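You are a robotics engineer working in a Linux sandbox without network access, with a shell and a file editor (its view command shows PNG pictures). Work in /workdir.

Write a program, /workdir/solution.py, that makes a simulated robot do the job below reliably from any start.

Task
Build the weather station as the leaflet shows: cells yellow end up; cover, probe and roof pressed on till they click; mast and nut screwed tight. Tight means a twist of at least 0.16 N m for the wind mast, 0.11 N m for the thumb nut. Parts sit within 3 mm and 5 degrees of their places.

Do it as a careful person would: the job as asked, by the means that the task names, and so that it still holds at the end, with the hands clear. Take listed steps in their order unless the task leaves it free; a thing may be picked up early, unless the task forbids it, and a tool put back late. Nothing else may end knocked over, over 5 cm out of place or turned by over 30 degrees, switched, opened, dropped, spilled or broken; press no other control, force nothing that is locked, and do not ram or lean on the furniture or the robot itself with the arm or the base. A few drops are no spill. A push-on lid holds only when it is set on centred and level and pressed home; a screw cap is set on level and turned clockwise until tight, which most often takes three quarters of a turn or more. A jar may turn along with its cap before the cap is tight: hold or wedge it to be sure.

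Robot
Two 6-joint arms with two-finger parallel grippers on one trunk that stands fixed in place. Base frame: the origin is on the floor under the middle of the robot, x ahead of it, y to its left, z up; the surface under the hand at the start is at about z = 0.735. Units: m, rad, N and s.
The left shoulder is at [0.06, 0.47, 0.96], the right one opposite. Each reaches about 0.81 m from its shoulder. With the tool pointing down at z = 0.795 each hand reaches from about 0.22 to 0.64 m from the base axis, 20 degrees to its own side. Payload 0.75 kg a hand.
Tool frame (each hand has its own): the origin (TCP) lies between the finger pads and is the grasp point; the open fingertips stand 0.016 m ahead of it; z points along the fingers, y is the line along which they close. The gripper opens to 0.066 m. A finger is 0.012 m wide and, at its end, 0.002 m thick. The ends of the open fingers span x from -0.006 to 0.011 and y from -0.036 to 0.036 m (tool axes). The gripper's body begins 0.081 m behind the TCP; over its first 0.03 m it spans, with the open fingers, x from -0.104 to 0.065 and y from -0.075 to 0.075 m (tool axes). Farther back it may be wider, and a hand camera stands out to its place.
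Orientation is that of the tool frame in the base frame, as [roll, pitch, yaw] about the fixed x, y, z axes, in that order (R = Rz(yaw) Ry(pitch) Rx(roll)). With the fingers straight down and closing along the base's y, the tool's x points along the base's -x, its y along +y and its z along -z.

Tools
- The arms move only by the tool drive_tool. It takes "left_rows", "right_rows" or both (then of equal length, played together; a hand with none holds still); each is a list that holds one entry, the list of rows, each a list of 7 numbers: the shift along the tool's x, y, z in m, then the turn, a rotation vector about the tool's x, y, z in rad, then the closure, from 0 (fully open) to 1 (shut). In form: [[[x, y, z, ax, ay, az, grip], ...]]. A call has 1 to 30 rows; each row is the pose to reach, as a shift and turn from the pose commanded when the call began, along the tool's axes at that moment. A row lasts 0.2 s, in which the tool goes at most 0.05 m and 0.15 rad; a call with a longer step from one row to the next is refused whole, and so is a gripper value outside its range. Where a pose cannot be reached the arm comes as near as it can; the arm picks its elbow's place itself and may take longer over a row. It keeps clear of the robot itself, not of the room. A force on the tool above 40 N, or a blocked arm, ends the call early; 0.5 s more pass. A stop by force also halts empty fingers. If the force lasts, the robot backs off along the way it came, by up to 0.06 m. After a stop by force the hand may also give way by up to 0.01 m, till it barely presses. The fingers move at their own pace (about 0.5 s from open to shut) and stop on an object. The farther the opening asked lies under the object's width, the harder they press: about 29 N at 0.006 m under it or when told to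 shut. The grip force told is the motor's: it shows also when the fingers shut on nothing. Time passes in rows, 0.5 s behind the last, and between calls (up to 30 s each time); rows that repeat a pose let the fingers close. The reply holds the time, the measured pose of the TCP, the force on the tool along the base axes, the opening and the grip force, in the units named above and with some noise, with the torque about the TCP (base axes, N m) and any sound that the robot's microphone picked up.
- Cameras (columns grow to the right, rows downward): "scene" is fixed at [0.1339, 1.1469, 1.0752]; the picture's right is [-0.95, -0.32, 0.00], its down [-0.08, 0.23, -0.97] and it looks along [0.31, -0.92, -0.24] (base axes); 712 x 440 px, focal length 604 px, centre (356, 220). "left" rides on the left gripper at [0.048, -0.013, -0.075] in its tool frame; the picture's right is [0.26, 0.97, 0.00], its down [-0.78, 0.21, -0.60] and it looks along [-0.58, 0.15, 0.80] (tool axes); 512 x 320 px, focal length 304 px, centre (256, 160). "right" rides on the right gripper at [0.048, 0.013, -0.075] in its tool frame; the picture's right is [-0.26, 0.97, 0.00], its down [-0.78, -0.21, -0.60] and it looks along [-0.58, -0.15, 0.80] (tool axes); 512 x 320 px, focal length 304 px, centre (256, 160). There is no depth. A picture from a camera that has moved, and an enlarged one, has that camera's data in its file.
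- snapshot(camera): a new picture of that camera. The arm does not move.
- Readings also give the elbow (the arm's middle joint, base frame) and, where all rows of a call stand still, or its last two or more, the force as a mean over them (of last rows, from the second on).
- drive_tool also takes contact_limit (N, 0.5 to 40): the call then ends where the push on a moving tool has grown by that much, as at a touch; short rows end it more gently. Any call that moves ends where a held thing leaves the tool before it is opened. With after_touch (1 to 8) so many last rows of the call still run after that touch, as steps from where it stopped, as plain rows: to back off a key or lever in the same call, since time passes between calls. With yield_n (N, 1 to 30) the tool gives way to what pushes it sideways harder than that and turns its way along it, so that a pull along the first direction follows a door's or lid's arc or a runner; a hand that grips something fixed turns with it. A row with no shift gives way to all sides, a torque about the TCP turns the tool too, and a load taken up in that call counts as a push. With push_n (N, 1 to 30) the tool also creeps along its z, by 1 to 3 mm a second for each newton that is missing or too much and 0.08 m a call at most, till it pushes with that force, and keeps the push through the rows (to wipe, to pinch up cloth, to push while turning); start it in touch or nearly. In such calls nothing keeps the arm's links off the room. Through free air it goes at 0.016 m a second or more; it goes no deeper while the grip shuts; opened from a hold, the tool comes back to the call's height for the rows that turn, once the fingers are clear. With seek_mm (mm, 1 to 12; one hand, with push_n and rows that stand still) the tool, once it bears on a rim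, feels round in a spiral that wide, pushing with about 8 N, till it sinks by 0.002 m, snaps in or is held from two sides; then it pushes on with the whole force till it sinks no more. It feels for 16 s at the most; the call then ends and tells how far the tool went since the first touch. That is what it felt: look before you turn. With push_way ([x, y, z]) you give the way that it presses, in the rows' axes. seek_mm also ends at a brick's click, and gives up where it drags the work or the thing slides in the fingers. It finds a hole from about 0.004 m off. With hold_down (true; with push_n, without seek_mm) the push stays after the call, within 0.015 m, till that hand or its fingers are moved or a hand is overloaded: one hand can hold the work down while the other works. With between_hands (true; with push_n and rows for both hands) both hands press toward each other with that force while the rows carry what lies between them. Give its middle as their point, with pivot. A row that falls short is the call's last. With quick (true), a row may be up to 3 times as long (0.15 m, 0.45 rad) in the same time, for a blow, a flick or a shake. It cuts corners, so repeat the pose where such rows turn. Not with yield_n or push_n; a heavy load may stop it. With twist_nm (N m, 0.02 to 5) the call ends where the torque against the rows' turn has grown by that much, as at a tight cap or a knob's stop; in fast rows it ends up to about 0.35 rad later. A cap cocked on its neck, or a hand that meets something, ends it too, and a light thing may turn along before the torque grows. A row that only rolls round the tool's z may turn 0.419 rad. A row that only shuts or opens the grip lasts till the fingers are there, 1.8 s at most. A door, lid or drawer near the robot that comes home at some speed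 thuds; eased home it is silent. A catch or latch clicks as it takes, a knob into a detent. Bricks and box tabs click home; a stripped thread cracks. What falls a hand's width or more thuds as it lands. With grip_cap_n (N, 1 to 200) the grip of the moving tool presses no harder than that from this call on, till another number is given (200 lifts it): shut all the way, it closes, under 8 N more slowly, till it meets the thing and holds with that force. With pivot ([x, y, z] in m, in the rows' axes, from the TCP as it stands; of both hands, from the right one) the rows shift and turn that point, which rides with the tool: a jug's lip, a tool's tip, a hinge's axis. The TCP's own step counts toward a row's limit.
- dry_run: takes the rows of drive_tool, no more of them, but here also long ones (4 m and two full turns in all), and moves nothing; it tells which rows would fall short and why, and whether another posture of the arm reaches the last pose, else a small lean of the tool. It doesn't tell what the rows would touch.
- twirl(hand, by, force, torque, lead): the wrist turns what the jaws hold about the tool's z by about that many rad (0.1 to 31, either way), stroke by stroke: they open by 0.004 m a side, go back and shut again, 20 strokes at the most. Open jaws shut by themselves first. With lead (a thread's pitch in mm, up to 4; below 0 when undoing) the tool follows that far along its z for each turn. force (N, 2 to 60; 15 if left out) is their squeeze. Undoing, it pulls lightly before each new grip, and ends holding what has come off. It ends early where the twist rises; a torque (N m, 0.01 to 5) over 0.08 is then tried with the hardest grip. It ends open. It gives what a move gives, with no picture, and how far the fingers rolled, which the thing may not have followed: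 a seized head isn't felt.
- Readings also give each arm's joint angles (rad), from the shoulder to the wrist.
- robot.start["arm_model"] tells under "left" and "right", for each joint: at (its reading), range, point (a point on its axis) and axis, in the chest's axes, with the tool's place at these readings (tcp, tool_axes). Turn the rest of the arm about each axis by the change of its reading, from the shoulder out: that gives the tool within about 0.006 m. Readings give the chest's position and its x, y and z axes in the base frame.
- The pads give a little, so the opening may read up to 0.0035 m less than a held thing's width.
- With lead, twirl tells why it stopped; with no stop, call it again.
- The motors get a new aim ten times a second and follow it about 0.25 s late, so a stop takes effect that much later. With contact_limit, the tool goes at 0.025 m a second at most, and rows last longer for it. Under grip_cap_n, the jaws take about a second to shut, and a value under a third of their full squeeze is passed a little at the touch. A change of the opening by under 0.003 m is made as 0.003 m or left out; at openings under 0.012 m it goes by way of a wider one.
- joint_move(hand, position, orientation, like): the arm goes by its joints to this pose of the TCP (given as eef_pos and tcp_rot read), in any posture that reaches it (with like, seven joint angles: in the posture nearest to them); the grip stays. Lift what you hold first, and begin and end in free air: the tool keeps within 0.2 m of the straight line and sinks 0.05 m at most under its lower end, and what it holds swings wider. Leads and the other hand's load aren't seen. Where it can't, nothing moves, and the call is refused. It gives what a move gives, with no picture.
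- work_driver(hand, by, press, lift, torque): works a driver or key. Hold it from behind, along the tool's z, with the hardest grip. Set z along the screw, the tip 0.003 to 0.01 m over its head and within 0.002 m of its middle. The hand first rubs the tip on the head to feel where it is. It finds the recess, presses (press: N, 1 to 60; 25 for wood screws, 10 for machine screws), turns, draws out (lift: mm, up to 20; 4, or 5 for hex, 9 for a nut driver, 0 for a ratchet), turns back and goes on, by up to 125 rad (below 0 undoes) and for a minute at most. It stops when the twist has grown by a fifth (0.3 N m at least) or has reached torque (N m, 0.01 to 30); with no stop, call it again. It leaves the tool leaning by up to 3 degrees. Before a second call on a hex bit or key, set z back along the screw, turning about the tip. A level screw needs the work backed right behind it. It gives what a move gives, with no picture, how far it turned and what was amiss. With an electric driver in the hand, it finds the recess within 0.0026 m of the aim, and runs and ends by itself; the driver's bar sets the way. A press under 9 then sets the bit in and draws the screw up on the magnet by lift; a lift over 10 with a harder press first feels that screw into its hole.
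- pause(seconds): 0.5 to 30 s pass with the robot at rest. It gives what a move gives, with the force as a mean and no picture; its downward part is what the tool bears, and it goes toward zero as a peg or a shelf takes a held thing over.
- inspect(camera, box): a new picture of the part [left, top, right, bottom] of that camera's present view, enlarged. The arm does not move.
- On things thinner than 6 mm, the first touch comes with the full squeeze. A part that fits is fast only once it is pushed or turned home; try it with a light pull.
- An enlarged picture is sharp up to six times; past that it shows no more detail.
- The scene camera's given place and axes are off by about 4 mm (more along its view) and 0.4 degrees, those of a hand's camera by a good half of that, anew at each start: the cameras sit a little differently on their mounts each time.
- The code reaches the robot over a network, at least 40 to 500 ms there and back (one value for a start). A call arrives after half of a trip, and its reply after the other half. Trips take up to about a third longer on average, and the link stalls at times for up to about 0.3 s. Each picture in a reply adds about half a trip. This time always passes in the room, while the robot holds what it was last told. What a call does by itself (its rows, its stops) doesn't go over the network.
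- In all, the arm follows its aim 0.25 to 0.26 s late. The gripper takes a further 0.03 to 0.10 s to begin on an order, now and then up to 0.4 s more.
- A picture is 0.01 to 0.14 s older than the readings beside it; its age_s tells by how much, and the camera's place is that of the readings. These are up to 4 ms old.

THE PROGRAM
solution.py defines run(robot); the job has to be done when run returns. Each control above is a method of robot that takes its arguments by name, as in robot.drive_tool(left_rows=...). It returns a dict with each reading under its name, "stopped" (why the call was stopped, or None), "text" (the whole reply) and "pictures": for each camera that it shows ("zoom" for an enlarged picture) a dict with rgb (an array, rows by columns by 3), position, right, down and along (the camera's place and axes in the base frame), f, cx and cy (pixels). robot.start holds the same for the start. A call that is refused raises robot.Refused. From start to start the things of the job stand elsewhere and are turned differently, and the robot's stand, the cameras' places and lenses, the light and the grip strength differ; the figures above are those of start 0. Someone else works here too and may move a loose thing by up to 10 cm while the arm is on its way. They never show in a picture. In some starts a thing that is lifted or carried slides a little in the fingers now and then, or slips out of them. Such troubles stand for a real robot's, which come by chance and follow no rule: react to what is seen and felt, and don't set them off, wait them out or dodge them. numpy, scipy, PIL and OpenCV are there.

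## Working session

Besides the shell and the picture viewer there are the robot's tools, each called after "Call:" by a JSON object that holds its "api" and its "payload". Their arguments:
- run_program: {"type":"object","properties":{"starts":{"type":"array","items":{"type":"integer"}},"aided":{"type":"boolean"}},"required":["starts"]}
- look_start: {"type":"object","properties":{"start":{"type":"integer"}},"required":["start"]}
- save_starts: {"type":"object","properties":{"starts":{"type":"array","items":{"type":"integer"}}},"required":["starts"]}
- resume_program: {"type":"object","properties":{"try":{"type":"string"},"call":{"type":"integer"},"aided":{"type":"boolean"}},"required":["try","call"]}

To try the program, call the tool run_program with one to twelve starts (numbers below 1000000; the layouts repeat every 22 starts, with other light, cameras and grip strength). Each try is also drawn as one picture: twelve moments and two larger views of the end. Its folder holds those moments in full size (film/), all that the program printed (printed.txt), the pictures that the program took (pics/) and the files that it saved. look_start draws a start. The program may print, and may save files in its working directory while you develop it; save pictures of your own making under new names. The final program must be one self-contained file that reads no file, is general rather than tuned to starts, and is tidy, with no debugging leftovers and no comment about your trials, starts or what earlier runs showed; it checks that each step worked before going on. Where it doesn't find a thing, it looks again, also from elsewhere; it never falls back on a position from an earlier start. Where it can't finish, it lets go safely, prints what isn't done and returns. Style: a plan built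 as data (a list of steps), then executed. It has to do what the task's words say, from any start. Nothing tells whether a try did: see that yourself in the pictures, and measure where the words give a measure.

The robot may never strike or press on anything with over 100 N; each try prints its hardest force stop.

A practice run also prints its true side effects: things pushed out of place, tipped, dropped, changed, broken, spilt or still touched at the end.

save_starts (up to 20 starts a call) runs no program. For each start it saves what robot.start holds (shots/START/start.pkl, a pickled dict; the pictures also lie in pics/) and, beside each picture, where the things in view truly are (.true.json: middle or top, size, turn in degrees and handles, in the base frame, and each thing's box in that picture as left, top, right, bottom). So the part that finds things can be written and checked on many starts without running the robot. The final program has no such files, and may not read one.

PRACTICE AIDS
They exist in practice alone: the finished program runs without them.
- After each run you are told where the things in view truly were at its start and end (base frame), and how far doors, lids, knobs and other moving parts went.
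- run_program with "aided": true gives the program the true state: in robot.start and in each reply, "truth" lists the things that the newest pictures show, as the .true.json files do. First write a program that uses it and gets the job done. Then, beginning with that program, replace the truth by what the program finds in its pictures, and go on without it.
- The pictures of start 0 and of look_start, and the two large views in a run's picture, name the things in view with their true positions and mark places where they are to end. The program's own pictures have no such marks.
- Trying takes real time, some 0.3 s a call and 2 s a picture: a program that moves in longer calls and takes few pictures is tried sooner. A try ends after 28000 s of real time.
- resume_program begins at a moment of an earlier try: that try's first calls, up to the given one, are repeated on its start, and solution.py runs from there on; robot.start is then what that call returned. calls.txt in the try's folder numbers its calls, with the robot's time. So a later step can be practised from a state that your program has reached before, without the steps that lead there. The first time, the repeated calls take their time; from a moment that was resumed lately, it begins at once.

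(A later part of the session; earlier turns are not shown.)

```bash
cd /workdir && sed -n 360,760p solution.py
```

```text
def sigmoid(x):
    return 0.5 + 0.5 * np.tanh(0.5 * x)


def likeness(rgb, colour):
    """How much balanced pixels look like a colour of the kit, from 0 to 1."""
    r, g, b = np.moveaxis(np.log(rgb + 6.0), -1, 0)
    light, warm = np.log(rgb.mean(-1) + 6.0), r - b
    if colour == "blue":
        return sigmoid((-warm - 0.35) / 0.09)
    if colour == "red":
        return sigmoid((r - g - 0.60) / 0.07)
    if colour == "yellow":
        return sigmoid((g - b - 0.58) / 0.07) * sigmoid((0.42 - (r - g)) / 0.05)
    if colour == "mat":
        return sigmoid((r - g - 0.23) / 0.02) * sigmoid((0.5 - (r - g)) / 0.04) * sigmoid((warm - 0.5) / 0.05)
    if colour == "black":
        return sigmoid((math.log(68) - light) / 0.16) * sigmoid((0.5 - warm) / 0.1)
    if colour == "glossy black":
        return sigmoid((math.log(150) - light - 0.9 * np.abs(warm)) / 0.14) * sigmoid((0.55 - warm) / 0.07)
    if colour == "shade":
        return np.full(light.shape, 0.6)
    plain = sigmoid((0.21 - warm) / 0.05) * sigmoid((warm + 0.4) / 0.06)
    if colour == "white":
        return plain * sigmoid((light - math.log(115)) / 0.2)
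    return plain * sigmoid((light - math.log(66)) / 0.16)


def contrast_cues(rgb, colour):
    """Measures that fall by about 1 where a part of this colour gives way to its background."""
    r, g, b = np.moveaxis(np.log(rgb + 6.0), -1, 0)
    light, warm = np.log(rgb.mean(-1) + 6.0), r - b
    return np.array({"blue": [-warm / 0.3], "red": [(r - g) / 0.25], "yellow": [(g - b) / 0.25],
                     "black": [-(light + 0.6 * warm) / 0.5], "shade": [-light / 0.25],
                     "white": [-abs(warm) / 0.15, light / 0.4], "grey": [-abs(warm) / 0.2, light / 0.7],
                     "mat": [(r - g) / 0.12, -light / 0.4]}[colour])


class View:
    """A picture with its camera's pose, and the mask of what no hand hides."""

    def __init__(self, rgb, f, centre, T, arm=None, q=None):
        self.rgb, self.f, self.centre, self.T = np.asarray(rgb), f, np.asarray(centre, float), T
        self.arm, self.q = arm, q
        self.size = np.array(self.rgb.shape[1::-1])
        self.free = np.ones(self.rgb.shape[:2], bool)
        self.gain = np.ones(3, np.float32)

    @property
    def eye(self):
        return self.T[:3, 3]

    def project(self, points):
        local = (np.asarray(points) - self.T[:3, 3]) @ self.T[:3, :3]
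        return local[..., :2] / np.maximum(local[..., 2:], 0.004) * self.f + self.centre

    def rays(self, pixels):
        return np.c_[(pixels - self.centre) / self.f, np.ones(len(pixels))] @ self.T[:3, :3].T

    def depth(self, points):
        return (np.asarray(points) - self.T[:3, 3]) @ self.T[:3, 2]

    def may_show(self, thing):
        depth = self.depth(thing.middle)
        return depth > 0.03 and (np.abs(self.project(thing.middle) - self.size / 2)
                                 < self.size / 2 + 1.3 * thing.shape.radius * self.f / depth).all()

    def shows(self, pixels):
        """Whether pixels lie in the picture, clear of the hands."""
        inside = ((pixels >= 1) & (pixels < self.size - 1)).all(-1)
        u, v = np.moveaxis(np.clip(pixels, 0, self.size - 1).astype(int), -1, 0)
        return inside & self.free[v, u]

    def colours(self, pixels):
        """The balanced colours at a two-dimensional array of pixels."""
        return cv2.remap(self.rgb, (pixels - 0.5).astype(np.float32), None, cv2.INTER_LINEAR,
                         borderMode=cv2.BORDER_REPLICATE) * self.gain

    def cover(self, point_sets, grow=0):
        """The mask of the pixels that these convex point sets cover."""
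        mask = np.zeros(self.free.shape, np.uint8)
        for points in point_sets:
            if self.depth(points).max() > 0.01:
                corners = np.clip(self.project(points) - 0.5, -30000, 30000) * 16
                cv2.fillConvexPoly(mask, cv2.convexHull(corners.astype(np.int32)), 1, shift=4)
        if grow:
            return cv2.distanceTransform(1 - mask, cv2.DIST_L2, 3) <= grow
        return mask > 0


def in_line(eye, thing, others):
    """The (piece, pose) pairs of other things that show close to this thing, as seen from a point."""
    sight, found = thing.middle - eye, []

    def close(middle, radius):
        offset = middle - eye
        angle = math.acos(max(-1.0, min(1.0, unit(offset) @ unit(sight))))
        return angle < 1.1 * (radius / norm(offset) + thing.shape.radius / norm(sight))

    def carries_camera(other):
        return other.kind == "hand" and other.shape.distance(apply(inv(other.T), eye)) < 12 * MM

    for other in others:
        if other is not thing and close(other.middle, other.shape.radius) and not carries_camera(other):
            found += [(p, other.T) for p in other.shape.solids if close(apply(other.T, p.middle), p.radius)]
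    return found


def outline(view, thing, around, count=90):
    """Points on the thing's visible contours: places, outward normals, piece numbers."""
    eye, shape, found = view.eye, thing.shape, []
    spacing = np.clip(6 * shape.radius * view.f / view.depth(thing.middle) / count, 2, 14)
    for number, piece in enumerate(shape.pieces):
        points = apply(thing.T, piece.points)
        if piece.facing is not None and unit(eye - points[0]) @ thing.T[:3, :3] @ piece.facing < 0.3:
            continue
        pixels = view.project(points)
        first = cv2.convexHull(pixels.astype(np.float32), returnPoints=False)[:, 0]
        second = np.roll(first, -1)
        sides = pixels[second] - pixels[first]
        lengths = np.linalg.norm(sides, axis=1) + 1e-9
        ends = np.cumsum(lengths)
        along = np.arange(spacing / 2, ends[-1], spacing)
        k = np.searchsorted(ends, along)
        share = (1 - (ends[k] - along) / lengths[k])[:, None]
        found.append(np.c_[points[first[k]] * (1 - share) + points[second[k]] * share,
                           sides[k][:, ::-1] * [1, -1] / lengths[k, None], np.full(len(k), number)])
    found = np.vstack(found)
    found = found[view.shows(view.project(found[:, :3]))]
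    places, normals, numbers = found[:, :3], found[:, 3:5], found[:, 5].astype(int)
    colours = np.array([p.colour for p in shape.pieces])[numbers]
    depth = view.depth(places)
    rays = view.rays(view.project(places) + normals * np.maximum(1.0, 0.3 * MM * view.f / depth)[:, None])
    visible = np.ones(len(places), bool)
    for piece, T in [(p, thing.T) for p in shape.solids] + around:
        entry = piece.entry((eye - T[:3, 3]) @ T[:3, :3], rays @ T[:3, :3])
        visible &= (entry > depth - 1.5 * MM) & ~(np.isfinite(entry) & (colours == piece.colour))
    return places[visible], normals[visible], numbers[visible]


def edge_profiles(view, pixels, normals, colours, reach):
    """Samples along each normal: offsets in pixels, the picture's slope, and the strength of edges of that colour."""
    step, side = max(0.5, reach / 12), 4
    count = math.ceil(reach / step) + side + 1
    offsets = np.arange(-count, count + 1) * step
    line = pixels[:, None] + offsets[None, :, None] * normals[:, None]
    across = normals[:, None, ::-1] * [1, -1] * step
    rgb = sum(view.colours(line + k * across) for k in (-1.5, 0, 1.5)) / 3
    level = np.sqrt(rgb + 8.0)
    level = np.concatenate([level, 1.5 * (level[..., :1] - level[..., 2:])], -1)
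    slope = np.linalg.norm(ndimage.gaussian_filter1d(level, 1.0, axis=1, order=1), axis=2)
    fitting = np.full(slope.shape, 0.6)
    for colour in set(colours) - {"steel"}:
        smooth = ndimage.uniform_filter1d(rgb[colours == colour], 3, axis=1)
        cue, like = contrast_cues(smooth, colour), likeness(smooth, colour)
        drop = (np.roll(cue, side - 1, 2) - np.roll(cue, 1 - side, 2)).max(0).clip(0, 1)
        fitting[colours == colour] = drop * (0.35 + 0.65 * np.roll(like, side - 1, 1)) \
            * (1 - 0.7 * np.roll(like, 1 - side, 1))
    peak = (slope >= np.roll(slope, 1, 1)) & (slope >= np.roll(slope, -1, 1)) & (np.abs(offsets) <= reach)
    clear = ndimage.minimum_filter1d(view.shows(line), 2 * side - 1, axis=1)
    return offsets, slope, slope / (slope + 0.25) * fitting * peak * clear


def find_edges(view, pixels, normals, colours, reach):
    """Searches along each normal for the edge of that colour: offsets in pixels, and weights."""
    offsets, slope, strength = edge_profiles(view, pixels, normals, colours, reach)
    best = np.argmax(strength * np.exp(-0.5 * (offsets / reach) ** 2), 1).clip(1, len(offsets) - 2)
    rows = np.arange(len(best))
    a, b, c = (slope[rows, best + k] for k in (-1, 0, 1))
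    fine = np.clip(0.5 * (a - c) / np.minimum(a - 2 * b + c, -1e-6), -0.5, 0.5)
    weight = strength[rows, best]
    return offsets[best] + fine * (offsets[1] - offsets[0]), np.where(weight > 0.08, weight, 0.0)


def contours(view, thing, scene):
    """A thing's contour points in a picture: places, normals, colours, and the pixels to a metre there."""
    places, normals, numbers = outline(view, thing, in_line(view.eye, thing, scene))
    colours = np.array([p.colour for p in thing.shape.pieces])[numbers]
    return places, normals, colours, view.f / view.depth(thing.middle)


def rough_slip(view, things, scene, reach):
    """The shift of a whole picture, in metres, that lays these things' contours best on its edges."""
    steps = np.linspace(-reach, reach, 31)
    slips = np.array([slip for slip in itertools.product(steps, steps) if norm(slip) <= reach])
    votes = np.ones(len(slips))
    for places, normals, colours, scale in (contours(view, thing, scene) for thing in things if view.may_show(thing)):
        if len(places) >= 4:
            offsets, _, strength = edge_profiles(view, view.project(places), normals, colours, reach * scale)
            strength = ndimage.gaussian_filter1d(strength, 0.8 * MM * scale / (offsets[1] - offsets[0]), axis=1)
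            votes += sum(np.interp(slips @ normal * scale, offsets, row) for normal, row in zip(normals, strength))
    return slips[np.argmax(votes * (1 - 0.25 * (slips ** 2).sum(1) / reach ** 2))]


def belief(thing, shift=FIXED, turn=FIXED, axes=np.eye(3)):
    """A prior for fit(): the present pose, with its spread along and about the given axes."""
    frame = np.kron(np.eye(2), axes)
    spread = np.r_[np.broadcast_to(shift, 3), np.broadcast_to(turn, 3)]
    return thing.T.copy(), frame @ np.diag(spread ** -2.0) @ frame.T


def fit(beliefs, views, scene=(), reaches=(3, 2, 1.2, 0.8), wobble=0.4 * MM, riders=(), roam=0.0):
    """Moves things until their contours lie on the pictures' edges.

    `beliefs` maps each thing to its prior, `reaches` are the search widths in mm,
    and each picture may shift as a whole by about `wobble`.  The `riders` move with
    the first thing and lend it their contours.  Returns, for each thing, the share
    of its contour points that found an edge, and their number.

    With `roam`, each picture's shift is first sought that far, and it keeps its shift afterwards.
    """
    things = list(beliefs)
    scene = things + [t for t in scene if t not in beliefs]
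    members = list(enumerate(things)) + [(0, rider) for rider in riders]
    size, slips = 6 * len(things) + 2 * len(views), np.zeros((len(views), 2))
    if roam:
        slips += [rough_slip(view, things + list(riders), scene, roam) for view in views]
    for reach in np.array(reaches) * MM:
        terms = []
        for (i, thing), (j, view) in itertools.product(members, enumerate(views)):
            if not view.may_show(thing):
                continue
            places, normals, colours, scale = contours(view, thing, scene)
            if len(places) < 4:
                continue
            pixels, wide = view.project(places), max(reach * scale, 1.6)
            offsets, weights = find_edges(view, pixels + slips[j] * scale, normals, colours, wide)
            back = np.c_[normals, -((pixels - view.centre) * normals).sum(1) / view.f] @ view.T[:3, :3].T
            back *= (view.f / view.depth(places))[:, None]
            J = np.zeros((len(places), size))
            J[:, 6 * i:6 * i + 6] = np.c_[back, np.cross(places - things[i].middle, back)]
            J[:, size - 2 * len(views) + 2 * j:][:, :2] = normals * scale
            noise = math.hypot(0.3, 0.08 * MM * scale) * math.sqrt(max(1.0, len(places) / 12))
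            terms.append((i, J, offsets, weights / noise ** 2, max(0.25 * wide, 0.6), scale))
        H0, g0 = np.zeros((size, size)), np.zeros(size)
        for i, thing in enumerate(things):
            T, stiffness = beliefs[thing]
            centre = pose(thing.shape.middle)
            H0[6 * i:6 * i + 6, 6 * i:6 * i + 6] = stiffness
            g0[6 * i:6 * i + 6] = stiffness @ difference(thing.T @ centre, T @ centre)
        rest = np.arange(6 * len(things), size)
        H0[rest, rest], g0[rest] = wobble ** -2, -slips.ravel() * wobble ** -2
        step = np.zeros(size)
        for soft in (4, 2, 1, 1, 1):
            H, g = H0.copy(), g0.copy()
            for _, J, offsets, weights, width, _ in terms:
                w = weights / (1 + ((offsets - J @ step) / (soft * width)) ** 2) ** 2
                H, g = H + J.T * w @ J, g + J.T * w @ offsets
            step = np.linalg.solve(H, g)
        for i, thing in members[::-1]:
            thing.T = shifted(turned(thing.T, step[6 * i + 3:6 * i + 6], things[i].middle), step[6 * i:6 * i + 3])
        slips += step[rest].reshape(-1, 2)
    for view, slip in zip(views, slips) if roam else ():
        view.T = view.T @ pose((*-slip, 0))
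    support = {}
    for i, thing in enumerate(things):
        hits = [(weights > 0) & (np.abs(offsets - J @ step) < max(0.9, 0.45 * MM * scale))
                for k, J, offsets, weights, _, scale in terms if k == i]
        hits = np.concatenate(hits) if hits else np.zeros(1, bool)
        support[thing] = float(hits.mean()), int(hits.sum())
    return support


# --------------------------------------------------------------- calibration

def find_tracks(views):
    """Features that several views share, as lists of (view index, ray)."""
    sift, found = cv2.SIFT_create(nfeatures=700, contrastThreshold=0.025), []
    for view in views:
        grey = cv2.cvtColor(view.rgb, cv2.COLOR_RGB2GRAY)
        grey = cv2.resize(grey, None, fx=2, fy=2, interpolation=cv2.INTER_CUBIC)
        free = cv2.resize(view.free.astype(np.uint8), grey.shape[::-1])
        keys, traits = sift.detectAndCompute(grey, cv2.erode(free, np.ones((13, 13))))
        pixels = (np.array([k.pt for k in keys]).reshape(-1, 2) + 0.25) / 2
        found.append(((pixels - view.centre) / view.f, traits))
    parent, matcher = {}, cv2.BFMatcher()

    def root(node):
        while parent.setdefault(node, node) != node:
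            parent[node] = node = parent[parent[node]]
        return node

    for i, j in itertools.combinations(range(len(views)), 2):
        (rays_i, traits_i), (rays_j, traits_j) = found[i], found[j]
        if min(len(rays_i), len(rays_j)) < 15 or views[i].T[:3, 2] @ views[j].T[:3, 2] < 0.7:
            continue
        pairs = np.array([(a.queryIdx, a.trainIdx) for a, b in matcher.knnMatch(traits_i, traits_j, k=2)
                          if a.distance < 0.65 * b.distance])
        if len(pairs) < 12:
            continue
        _, good = cv2.findEssentialMat(rays_i[pairs[:, 0]], rays_j[pairs[:, 1]], np.eye(3),
                                       cv2.RANSAC, 0.995, 0.7 / views[i].f)
        if good is not None and good.sum() >= 10:
            for a, b in pairs[good.ravel() > 0]:
                parent[root((i, a))] = root((j, b))
    groups = {}
    for node in list(parent):
        groups.setdefault(root(node), []).append(node)
    return [[(i, found[i][0][k]) for i, k in group] for group in groups.values()
            if 3 <= len(group) == len({i for i, _ in group})]


def triangulate(rays):
    """The point nearest to (origin, direction) rays."""
    A, b = np.eye(3) * 1e-9, np.zeros(3)
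    for origin, direction in rays:
        M = np.eye(3) - np.outer(unit(direction), unit(direction))
        A, b = A + M, b + M @ origin
    return np.linalg.solve(A, b)


def seat_camera(arm, views):
    """Finds where the camera sits on its hand from the fingertips that all views show."""
    mean = View(np.mean([v.rgb for v in views], 0, np.float32), views[0].f, views[0].centre, arm.mount)
    ends = [p.points[p.points[:, 2] > 0] for p in fingers("shade", arm.width / MM, FINGER_TIP)]
    mean.free = mean.cover(ends, grow=60)
    tips = Thing("fingers", np.eye(4), Shape(*fingers("shade", arm.width / MM, FINGER_TIP)))
    support, _ = fit({tips: belief(tips, 4 * MM, 0.003)}, [mean], (), (7, 5, 3, 2, 1, 0.6), 1e-6)[tips]
    if support < 0.6:
        raise Trouble(f"the {arm.name} camera does not show its fingertips")
    arm.mount = inv(tips.T) @ arm.mount


def calibrate(arms, views, tracks, levelling=None):
    """Bundle adjustment: finds each arm's errors, and moves the views to their true places.

    `levelling` is a motion of the whole scene after which the features' heights are right.
    """
    points = np.array([triangulate([(views[i].T[:3, 3], views[i].T[:3, :3] @ np.r_[ray, 1]) for i, ray in t])
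                       for t in tracks]).reshape(-1, 3)
    near = (points[:, 2] > 0.6) & (points[:, 2] < 1.1) & (np.abs(points[:, :2]).max(1) < 1.2)
    tracks, points = [t for t, k in zip(tracks, near) if k], points[near]
    if len(tracks) < 100:
        raise Trouble("the survey pictures share too few features to calibrate the arms")
    of_view = np.array([i for t in tracks for i, _ in t])
    of_point = np.array([j for j, t in enumerate(tracks) for _ in t])
    seen = np.array([ray for t in tracks for _, ray in t])
    n, m, f = len(views), len(tracks), views[0].f
    cameras = np.array([view.T for view in views])
    heights = None if levelling is None else apply(levelling, points)[:, 2]
    spread = np.r_[0.02, 0.02, 0.02, 0.06, 0.06, 0.1, [0.3 * MM] * 3, [0.005] * 3, [1.5 * MM] * 3, 0.012, 0.012]
    errors = np.array([arm.errors for arm in arms])
    stiffness = np.r_[[0.3 * MM] * 3, [0.05 * DEG] * 3] ** -2.0
    size = 6 * n + errors.size

    for turn in range(0 if heights is None else 14, 24):
        R, offset = cameras[of_view, :3, :3], points[of_point] - cameras[of_view, :3, 3]
        local = np.einsum("nji,nj->ni", R, offset)
        miss = (local[:, :2] / local[:, 2:] - seen) * f
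        weight = 1 / (1 + (miss ** 2).sum(1) / max(0.4, 12 * 0.78 ** turn) ** 2) / 0.5 ** 2
        lens = np.zeros((len(seen), 2, 3))
        lens[:, 0, 0] = lens[:, 1, 1] = f / local[:, 2]
        lens[:, :, 2] = -f * local[:, :2] / local[:, 2:] ** 2
        by_point = lens @ R.transpose(0, 2, 1)
        by_camera = np.concatenate([-by_point, by_point @ skew(offset)], 2)
        wp = by_point.transpose(0, 2, 1) * weight[:, None, None]
        wc = by_camera.transpose(0, 2, 1) * weight[:, None, None]
        Hp, gp, mixed = np.tile(100 * np.eye(3), (m, 1, 1)), np.zeros((m, 3)), np.zeros((n, m, 6, 3))
        np.add.at(Hp, of_point, wp @ by_point)
        np.add.at(gp, of_point, (wp @ miss[..., None])[..., 0])
        if heights is not None:
            firmness = 1 / ((2 * MM) ** 2 + (points[:, 2] - heights) ** 2)
            Hp[:, 2, 2] += firmness
            gp[:, 2] += firmness * (points[:, 2] - heights)
        mixed[of_view, of_point] = wc @ by_point
        Hp = np.linalg.inv(Hp)
        reduced = (mixed @ Hp).transpose(0, 2, 1, 3).reshape(6 * n, -1)
        mixed = mixed.transpose(0, 2, 1, 3).reshape(6 * n, -1)
        H, g = np.zeros((size, size)), np.zeros(size)
        H[:6 * n, :6 * n], g[:6 * n] = -reduced @ mixed.T, -reduced @ gp.ravel()
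        H[6 * n:, 6 * n:] = np.diag(np.tile(spread ** -2.0, len(arms)))
        g[6 * n:] = (errors / spread ** 2).ravel()
        for i, view in enumerate(views):
            own, mine, a = np.arange(6 * i, 6 * i + 6), of_view == i, arms.index(view.arm)
            H[np.ix_(own, own)] += (wc[mine] @ by_camera[mine]).sum(0)
            g[own] += (wc[mine] @ miss[mine][..., None]).sum(0).ravel()
            model = view.arm.camera_at(view.q, errors[a])
            slopes = [difference(model, view.arm.camera_at(view.q, errors[a] + d)) / 1e-4
                      for d in 1e-4 * np.eye(len(spread))]
            J = np.c_[np.eye(6), -np.array(slopes).T]
            both = np.r_[own, 6 * n + a * len(spread) + np.arange(len(spread))]
            H[np.ix_(both, both)] += J.T * stiffness @ J
            g[both] += J.T * stiffness @ difference(model, cameras[i])
        step = -np.linalg.solve(H, g)
        points -= (Hp @ (gp + (mixed.T @ step[:6 * n]).reshape(m, 3))[..., None])[..., 0]
        errors += step[6 * n:].reshape(errors.shape)
        for T, d in zip(cameras, step[:6 * n].reshape(n, 6)):
            T[:] = pose(T[:3, 3] + d[:3], rot(d[3:]) @ T[:3, :3])
    if np.median(np.linalg.norm(miss, axis=1)) > 0.8:
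        raise Trouble("the arms' calibration did not settle")
    for arm, error in zip(arms, errors):
        arm.adopt(error)
    for view, T in zip(views, cameras):
        view.T = T


# ------------------------------------------------------------ finding things

VOXEL = 3 * MM
TABLE_HEIGHT, TABLE_AREA = 0.735, np.array([[0.20, -0.57], [0.80, 0.72]])
```

```bash
cd /workdir && sed -n 760,1090p solution.py
```

```text
TABLE_HEIGHT, TABLE_AREA = 0.735, np.array([[0.20, -0.57], [0.80, 0.72]])
# The ways a part may rest: (tip about x, tip about y, yaw steps, degrees that they span).
UPRIGHT, UPSIDE_DOWN = (0, 0, 1, 360), (180, 0, 1, 360)
RESTS = {
    "cell": [UPRIGHT, (0, 90, 16, 360), UPSIDE_DOWN],
    "cover": [(90, 0, 12, 180), (0, 90, 12, 180), (0, 0, 12, 180)],
    "probe": [UPRIGHT, (0, 90, 32, 360)],
    "louvre": [UPRIGHT, UPSIDE_DOWN],
    "roof": [UPRIGHT, (160, 0, 6, 360)],
    "tube": [UPRIGHT, (0, 90, 12, 180)],
    "funnel": [UPRIGHT, (0, 59, 12, 360), UPSIDE_DOWN],
    "mast": [UPRIGHT] + [(0, tip, 40, 360) for tip in (106, 95, 84, 72, 60, 48, 36)],
    "rotor": [(0, 0, 12, 120), (180, 0, 12, 120)],
    "ring": [UPRIGHT, (0, 40, 6, 360), (0, 90, 4, 180)],
    "vane": [(0, 0, 48, 360), (80, 0, 48, 360), (-80, 0, 48, 360)],
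    "nut": [UPRIGHT, (0, 90, 8, 360), UPSIDE_DOWN],
}
UNEVEN = ("mast", "vane")       # parts that lie at a slant on level ground
SCALE_START, SCALE_PITCH = 19.3 * MM, 4.52 * MM     # the eleven marks on the tube


def telling_colours(kind):
    """The colours by which a part is sought; small bits of steel are no help."""
    return sorted({p.finish for p in SHAPES[kind].solids if p.colour != "steel" or p.radius > 30 * MM})


def resting(kind, rotation, place):
    """The pose in which a part, turned so, has its middle over `place` and its lowest point at its height."""
    shape = SHAPES[kind]
    middle = rotation @ shape.middle
    return pose(np.asarray(place) - [middle[0], middle[1], (shape.points @ rotation[2]).min()], rotation)


def gather_votes(views, colours, area, heights):
    """For each colour, how much of it the views show at each voxel: arrays by z, y and x."""
    size = tuple(int(n) for n in (area[1] - area[0]) / VOXEL)
    total = np.zeros((len(heights), size[1], size[0], len(colours) + 1), np.float32)
    for view in views:
        rgb = cv2.GaussianBlur(view.rgb, (0, 0), 0.7) * view.gain
        layers = np.dstack([likeness(rgb, c) * view.free for c in colours] + [view.free]).astype(np.float32)
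        lens = np.array([[view.f, 0, view.centre[0] - 0.5], [0, view.f, view.centre[1] - 0.5], [0, 0, 1]])
        for k, z in enumerate(heights):
            M = lens @ inv(view.T)[:3] @ [[VOXEL, 0, area[0, 0]], [0, VOXEL, area[0, 1]], [0, 0, z], [0, 0, 1]]
            depth = (M[2, 0] * np.arange(size[0]) + M[2, 1] * np.arange(size[1])[:, None] + M[2, 2])[..., None]
            weight = np.where(depth > 0.05, 0.09 / (0.03 + depth ** 2), 0).astype(np.float32)
            total[k] += weight * cv2.warpPerspective(layers, M, size, flags=cv2.INTER_LINEAR | cv2.WARP_INVERSE_MAP)
    return {c: total[..., k] / (total[..., -1] + 0.2) for k, c in enumerate(colours)}


@functools.cache
def stencils(kind):
    """For each way of resting: its rotation, and weighted voxels in and around the part."""
    shape, found, chance = SHAPES[kind], [], np.random.default_rng(0)
    low, high = shape.points.min(0) - 9 * MM, shape.points.max(0) + 9 * MM
    cloud = chance.uniform(low, high, (30000, 3))
    gap, groups = shape.distance(cloud), []
    colours = telling_colours(kind)
    for colour in colours:
        own = np.min([p.distance(cloud) for p in shape.solids if p.finish == colour], 0)
        groups += [(colour, cloud[own < 0.2 * MM][:120 // len(colours)], 1 / len(colours)),
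                   (colour, cloud[(gap > 4 * MM) & (own < 9 * MM)][:200 // len(colours)], -1 / len(colours))]
    for about_x, about_y, steps, span in RESTS[kind]:
        for yaw in np.arange(steps) * span / steps:
            R = rot_z(yaw * DEG) @ rot_y(about_y * DEG) @ rot_x(about_x * DEG)
            entries = []
            for colour, points, weight in groups:
                cells = np.round(apply(resting(kind, R, (0, 0, -VOXEL / 2)), points) / VOXEL).astype(int)
                cells = cells[(cells[:, 2] >= 0) & (cells[:, 2] < 25)]
                entries += [(colour, cell, weight / len(cells)) for cell in cells]
            found.append((R, entries))
    return found


def likely_poses(kind, votes, area, mat, count):
    """The poses on the mat or the table at which the votes look most like this part."""
    pad, found = 36, []
    colours = telling_colours(kind)
    padded = {c: np.pad(votes[c], ((0, 0), (pad, pad), (pad, pad))) for c in colours}
    rows, columns = next(iter(votes.values())).shape[1:]
    places = np.dstack(np.meshgrid(np.arange(columns), np.arange(rows))) * VOXEL + area[0]
    off_mat = mat.shape.distance(apply(inv(mat.T), np.dstack([places, np.full((rows, columns), mat.middle[2])])))
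    for lift, allowed in ((0, off_mat > -4 * MM), (3, off_mat < 15 * MM)):
        seeds = np.any([votes[c][lift:lift + 16].max(0) > 0.4 for c in colours], 0)
        v, u = np.nonzero(allowed & ndimage.maximum_filter(seeds, 1 + 2 * int(SHAPES[kind].radius / 3 / VOXEL)))
        index = np.ravel_multi_index((lift, v + pad, u + pad), next(iter(padded.values())).shape)
        for R, entries in stencils(kind) if len(index) else ():
            score = np.zeros(len(index), np.float32)
            for colour, (x, y, z), weight in entries:
                score += weight * padded[colour].ravel()[index + (z * (rows + 2 * pad) + y) * (columns + 2 * pad) + x]
            for _ in range(count):
                best = np.argmax(score)
                ground = mat.T[2, 3] - MAT_THICKNESS + lift * VOXEL
                found.append((float(score[best]), resting(kind, R, np.r_[places[v[best], u[best]], ground])))
                score[np.hypot(v - v[best], u - u[best]) < 7] = -1
    spots = []
    for score, T in sorted(found, key=lambda item: -item[0]):
        thing = Thing(kind, T)
        spot = next((s for s in spots if norm((s[0].middle - thing.middle)[:2]) < 22 * MM), None)
        alike = [t.T for t in spot or () if norm(t.T[2] - T[2]) < 0.002]      # these rest the same way
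        if score > 0.12 and spot is None and len(spots) < count:
            spots.append([thing])
        elif score > 0.12 and spot and len(spot) < 7 and len(alike) < 2 \
                and all(A[:3, 0] @ T[:3, 0] + A[:3, 2] @ T[:3, 2] < 0.3 for A in alike):
            spot.append(thing)
    return [thing for spot in spots for thing in spot]


def home_poses(kind, mat):
    turns = (0, math.pi) if kind == "vane" else (0,) if kind in HOMES else ()
    return [Thing(kind, mat.T @ pose(np.array(HOMES[kind][1]) * MM, rot_z(turn))) for turn in turns]


def heights_over_ground(points, mat):
    local = apply(inv(mat.T), points)
    on_mat = (np.abs(local[..., :2]) < mat.shape.points[:, :2].max(0)).all(-1)
    return local[..., 2] + np.where(on_mat, 0, MAT_THICKNESS)


def at_home(thing, mat):
    """Whether a part stands in its holder."""
    return thing.kind in HOMES and lean(thing.T) < 15 * DEG \
        and norm(apply(inv(mat.T), thing.T[:3, 3]) - np.array(HOMES[thing.kind][1]) * MM) < 8 * MM


def on_edge(thing, mat):
    """Whether a part lies across the mat's edge."""
    return np.ptp(heights_over_ground(apply(thing.T, thing.shape.points) * [1, 1, 0], mat)) > 0.8 * MAT_THICKNESS


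def resting_belief(thing, mat, shift):
    """A prior for a part that rests where it was last thought to be, give or take `shift`."""
    tip = 0.2 if on_edge(thing, mat) or 0.15 < abs(thing.T[2, 2]) < 0.99 or thing.kind in UNEVEN else 0.03
    return belief(thing, (shift, shift, 3 * MM), (tip, tip, 0.2))


def grounded_belief(thing, mat):
    """A prior for a part that has been fitted roughly; one that seems to rest squarely is first set so."""
    up = thing.T[2, :3]
    square = np.eye(3)[np.argmax(np.abs(up))] * np.sign(up[np.argmax(np.abs(up))])
    if thing.kind != "cover" and abs(square[2]) < 0.5:
        square = unit(up * [1, 1, 0])
    if on_edge(thing, mat) or thing.kind in UNEVEN or at_home(thing, mat) or square @ up < math.cos(13 * DEG):
        return resting_belief(thing, mat, 2 * MM)
    thing.T = turned(thing.T, swing(thing.T[:3, :3] @ square, UP), thing.middle)
    thing.T[2, 3] -= heights_over_ground(apply(thing.T, thing.shape.points), mat).min()
    return belief(thing, (2 * MM, 2 * MM, 0.8 * MM), (0.003, 0.003, 0.1))


def best_views(thing, views, count):
    """The views that show most of a thing."""
    points = apply(thing.T, thing.shape.skin[::max(1, len(thing.shape.skin) // 60)])
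    worth = [view.shows(view.project(points)).mean() ** 2 * view.f / view.depth(thing.middle)
             if view.depth(thing.middle) > 0.05 else 0 for view in views]
    return [views[i] for i in np.argsort(worth)[::-1][:count] if worth[i] > 0.15 * max(worth)]


def colouring(thing, views, scene, unseen=0.0):
    """How well the pixels that a thing would cover have its colours, from 0 to 1."""
    shares = {}
    for view in views:
        eye, around = view.eye, in_line(view.eye, thing, scene)
        corners = view.project(apply(thing.T, thing.shape.points))
        pixels = np.dstack(np.meshgrid(*np.linspace(corners.min(0), corners.max(0), 22).T)).reshape(-1, 2)
        pixels = pixels[view.shows(pixels)]
        if len(pixels) == 0:
            continue
        pieces, rays = [(p, thing.T) for p in thing.shape.solids] + around, view.rays(pixels)
        entries = np.array([p.entry((eye - T[:3, 3]) @ T[:3, :3], rays @ T[:3, :3]) for p, T in pieces])
        front, rgb = np.where(np.isfinite(entries.min(0)), entries.argmin(0), -1), view.colours(pixels[None])[0]
        for k, piece in enumerate(thing.shape.solids):
            if piece.colour != "steel":
                shares.setdefault(piece.finish, []).extend(likeness(rgb[front == k], piece.finish))
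    means = [np.mean(share) for share in shares.values() if len(share) > 8]
    return float(np.prod(means)) ** (1 / len(means)) if means else unseen


def cover_sense(cover, view):
    """Above zero if the cover shows a rim round a hollow at its foot, or none at its head; zero if no end shows."""
    ways, half = circle(1, 0, 48), cover.shape.points.max(0)
    ways /= np.abs(ways).max(1, keepdims=True)
    for sign, end in ((1, 0 * UP), (-1, half * UP)):
        pixels = view.project(apply(cover.T, np.array([end + ways * (half - inset * MM) for inset in (1.8, 5.5)])))
        if sign * unit(apply(cover.T, end) - view.eye) @ cover.T[:3, 2] > 0.35 and view.shows(pixels).all():
            rim, inside = np.log(view.colours(pixels)[..., 2] + 6.0).mean(1)
            return sign * (rim - inside - 0.14)
    return 0.0


def tube_sense(tube, view):
    """Above zero if the tube's scale runs up to its head, below zero if it stops short; zero if it does not show."""
    phases, round_it = np.arange(-0.5, 10.5, 1 / 16), circle(17 * MM, 0, 72)
    near = round_it[round_it @ unit(apply(inv(tube.T), view.eye) * [1, 1, 0]) > 3 * MM]
    pixels = view.project(apply(tube.T, near + (SCALE_START + SCALE_PITCH * phases)[:, None, None] * UP))
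    light = np.log(view.colours(pixels).mean(-1) + 6.0)
    dark = ndimage.uniform_filter1d(ndimage.black_tophat(light, (9, 1)), 3, axis=1) * view.shows(pixels).all(0)
    marks = (dark * np.exp(2j * math.pi * phases)[:, None]).reshape(11, 16, -1).mean(1)
    marks = (marks * np.exp(-1j * np.angle(marks[:7].sum(0)))).real
    middle, head = max(zip(np.median(marks[:7], 0), np.median(marks[8:], 0)))
    return head - 0.3 * middle if middle > 0.012 else 0.0


def back_to_front(thing, views):
    """Whether a part that looks alike from both ends shows by its details that the ends have been mixed up."""
    sense = {"cover": cover_sense, "tube": tube_sense}.get(thing.kind)
    return bool(sense) and sum(sense(thing, view) for view in views) < 0


def turn_over(thing):
    """Swaps a part's two ends."""
    thing.T = turned(thing.T, math.pi * thing.T[:3, 1], thing.middle)


def overlap(a, b):
    """How deep two things reach into each other; below zero if there is a gap between them."""
    if norm(a.middle - b.middle) > a.shape.radius + b.shape.radius + 20 * MM:
        return -20 * MM
    return max(-x.shape.distance(apply(inv(x.T) @ y.T, np.vstack([y.shape.skin, y.shape.middle]))).min()
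               for x, y in ((a, b), (b, a)))


def clear_votes(votes, corner, thing):
    """Takes away the votes on, over and under a known thing."""
    taken = np.zeros(next(iter(votes.values())).shape[1:], np.uint8)
    for piece in thing.shape.solids:
        cells = np.round((apply(thing.T, piece.points)[:, :2] - corner) / VOXEL).astype(np.int32)
        cv2.fillConvexPoly(taken, cv2.convexHull(cells), 1)
    for volume in votes.values():
        volume[:, ndimage.maximum_filter(taken, 11 if thing.kind == "leaflet" else 3) > 0] = 0


def rate(thing, views, mat, scene):
    """Fits a guess at a resting part to the views; returns how believable it is, from 0 to 1."""
    views = best_views(thing, views, 7)
    if len(views) < 2 or colouring(thing, views, scene) < 0.2:
        return 0.0
    rough = thing.kind in ("cover", "funnel", "mast") and not at_home(thing, mat)
    reaches = (12, 10, 8) * rough + (6, 4, 2.5, 1.5, 1)
    support, _ = fit({thing: resting_belief(thing, mat, 8 * MM)}, views, scene, reaches)[thing]
    gap = 0 if at_home(thing, mat) else heights_over_ground(apply(thing.T, thing.shape.skin), mat).min()
    usual = 0.8 if thing.T[2, 2] < -0.5 else 1.0
    return usual * support * colouring(thing, views, scene) / (1 + (gap / (7 * MM)) ** 2)


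def search(wanted, views, mat, scene, area=TABLE_AREA):
    """Looks for loose parts, given as {kind: number}, that are not among the things of the scene."""
    colours = sorted({colour for kind in wanted for colour in telling_colours(kind)})
    heights = mat.T[2, 3] - MAT_THICKNESS + VOXEL * (0.5 + np.arange(28))
    votes = gather_votes(views, colours, area, heights)
    found = []
    for homes_only, least in ((True, 0.3), (False, 0.55), (False, 0.38), (True, 0.18), (False, 0.18)):
        known = scene + found
        solid = [thing for thing in known if thing.kind not in HOLDERS]
        for thing in solid:
            clear_votes(votes, area[0], thing)
        missing = {kind: number - sum(t.kind == kind for t in found) for kind, number in wanted.items()}
        guesses = [thing for kind, number in missing.items() if number for thing in
                   (home_poses(kind, mat) if homes_only else likely_poses(kind, votes, area, mat, number + 2))]
        rated = [(rate(thing, views, mat, known), k, thing) for k, thing in enumerate(guesses)]
        for rating, _, thing in sorted(rated, reverse=True):
            if rating > least and missing[thing.kind] and all(overlap(thing, other) < 4 * MM for other in solid):
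                missing[thing.kind] -= 1
                found.append(thing)
                solid.append(thing)
    return found


def balance(views):
    """The gains that give the mat, which fills most of the work area, its usual colour."""
    area = np.array(list(itertools.product(np.linspace(0.44, 0.68, 25), np.linspace(-0.35, 0.45, 80), [TABLE_HEIGHT])))
    pixels = [view.project(area)[view.shows(view.project(area))] for view in views]
    rgb = np.vstack([view.colours(p[None])[0] / view.gain for view, p in zip(views, pixels) if len(p)])
    usual = np.median(rgb, 0)
    for _ in range(4):
        usual = np.median(rgb[np.linalg.norm(rgb - usual, axis=1) < 0.25 * norm(usual)], 0)
    return (np.array([134, 95, 62]) / usual).astype(np.float32)


def find_mat(views):
    votes = gather_votes(views, ["mat"], TABLE_AREA, [TABLE_HEIGHT + MAT_THICKNESS])["mat"][0]
    labels, count = ndimage.label(ndimage.binary_opening(votes > 0.5, iterations=3))
    if count == 0:
        raise Trouble("the mat is nowhere to be seen")
    cells = np.argwhere(labels == 1 + np.argmax(np.bincount(labels.ravel())[1:]))[:, ::-1]
    corners = cv2.boxPoints(cv2.minAreaRect(cells.astype(np.float32))) * VOXEL + TABLE_AREA[0]
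    along = max(corners[1] - corners[0], corners[2] - corners[1], key=norm)
    middle = np.r_[corners.mean(0), TABLE_HEIGHT + MAT_THICKNESS]
    mat = Thing("mat", pose(middle, rot_z(heading(along * -np.sign(along[1])))))
    fit({mat: belief(mat, 10 * MM, 0.02)}, views, (), (14, 9, 5, 3, 2))
    return mat


def find_leaflet(views, mat):
    """Finds the leaflet, which leans somewhere behind the mat."""
    guesses = [Thing("leaflet", mat.T @ pose((shift * MM, 0, 0))) for shift in range(-150, 151, 15)]
    leaflet = max(guesses, key=lambda guess: colouring(guess, best_views(guess, views, 12), []))
    prior = belief(leaflet, (20 * MM, 4 * MM, FIXED), (FIXED, FIXED, 0.03), mat.T[:3, :3])
    support = fit({leaflet: prior}, best_views(leaflet, views, 12), (), (30, 20, 12, 8, 5))
    return leaflet


def find_base(views, mat, built):
    """Finds the station's base by the grey rim of its top; the parts `built` on it are given in its frame."""
    size, found = SHAPES["base"].solids[0].points.max(0), []
    votes = gather_votes(views, ["grey"], TABLE_AREA, [mat.T[2, 3] + size[2]])["grey"][0]
    grid = np.dstack(np.mgrid[-58:59, -58:59][::-1]) * VOXEL
    for yaw in np.arange(0, 180, 3) * DEG:
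        outside = (np.abs(grid @ rot_z(yaw)[:2, :2]) - size[:2]).max(-1)
        stencil = np.where(np.abs(outside) < 12 * MM, -np.sign(outside), 0).astype(np.float32)
        _, score, _, place = cv2.minMaxLoc(cv2.filter2D(votes, -1, stencil, borderType=cv2.BORDER_CONSTANT))
        found.append((score, yaw, place))
    _, yaw, place = max(found)
    rated = []
    for turn in (yaw, yaw + math.pi):
        base = Thing("base", pose(np.r_[np.array(place) * VOXEL + TABLE_AREA[0], mat.T[2, 3]], rot_z(turn)))
        prior = belief(base, (10 * MM, 10 * MM, MM), (FIXED, FIXED, 0.05))
        riders = [thing.at(base.T @ thing.T) for thing in built]
        support = fit({base: prior}, best_views(base, views, 16), riders, (8, 5, 3, 2, 1), riders=riders)
        rated.append((support[base][0], turn, base))
    support, _, base = max(rated)
    if support < 0.45:
        raise Trouble("the station's base is nowhere to be seen")
    return base


# ---------------------------------------------------------------------- arms

ROW_SHIFT, ROW_TURN, MOST_ROWS = 0.045, 0.14, 30
MOST_DRIFT = 25                                     # calls, after which the commanded pose is no longer known well
STIFFNESS = np.array([45, 240, 200, 22, 37, 15])    # of the joints, in N m per rad
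SPRING, STRIDE_PUSH = 400, 1.5                      # a hand's upward give in N per m, and the push of a blocked step
CLICKS = ("snap", "click")
```

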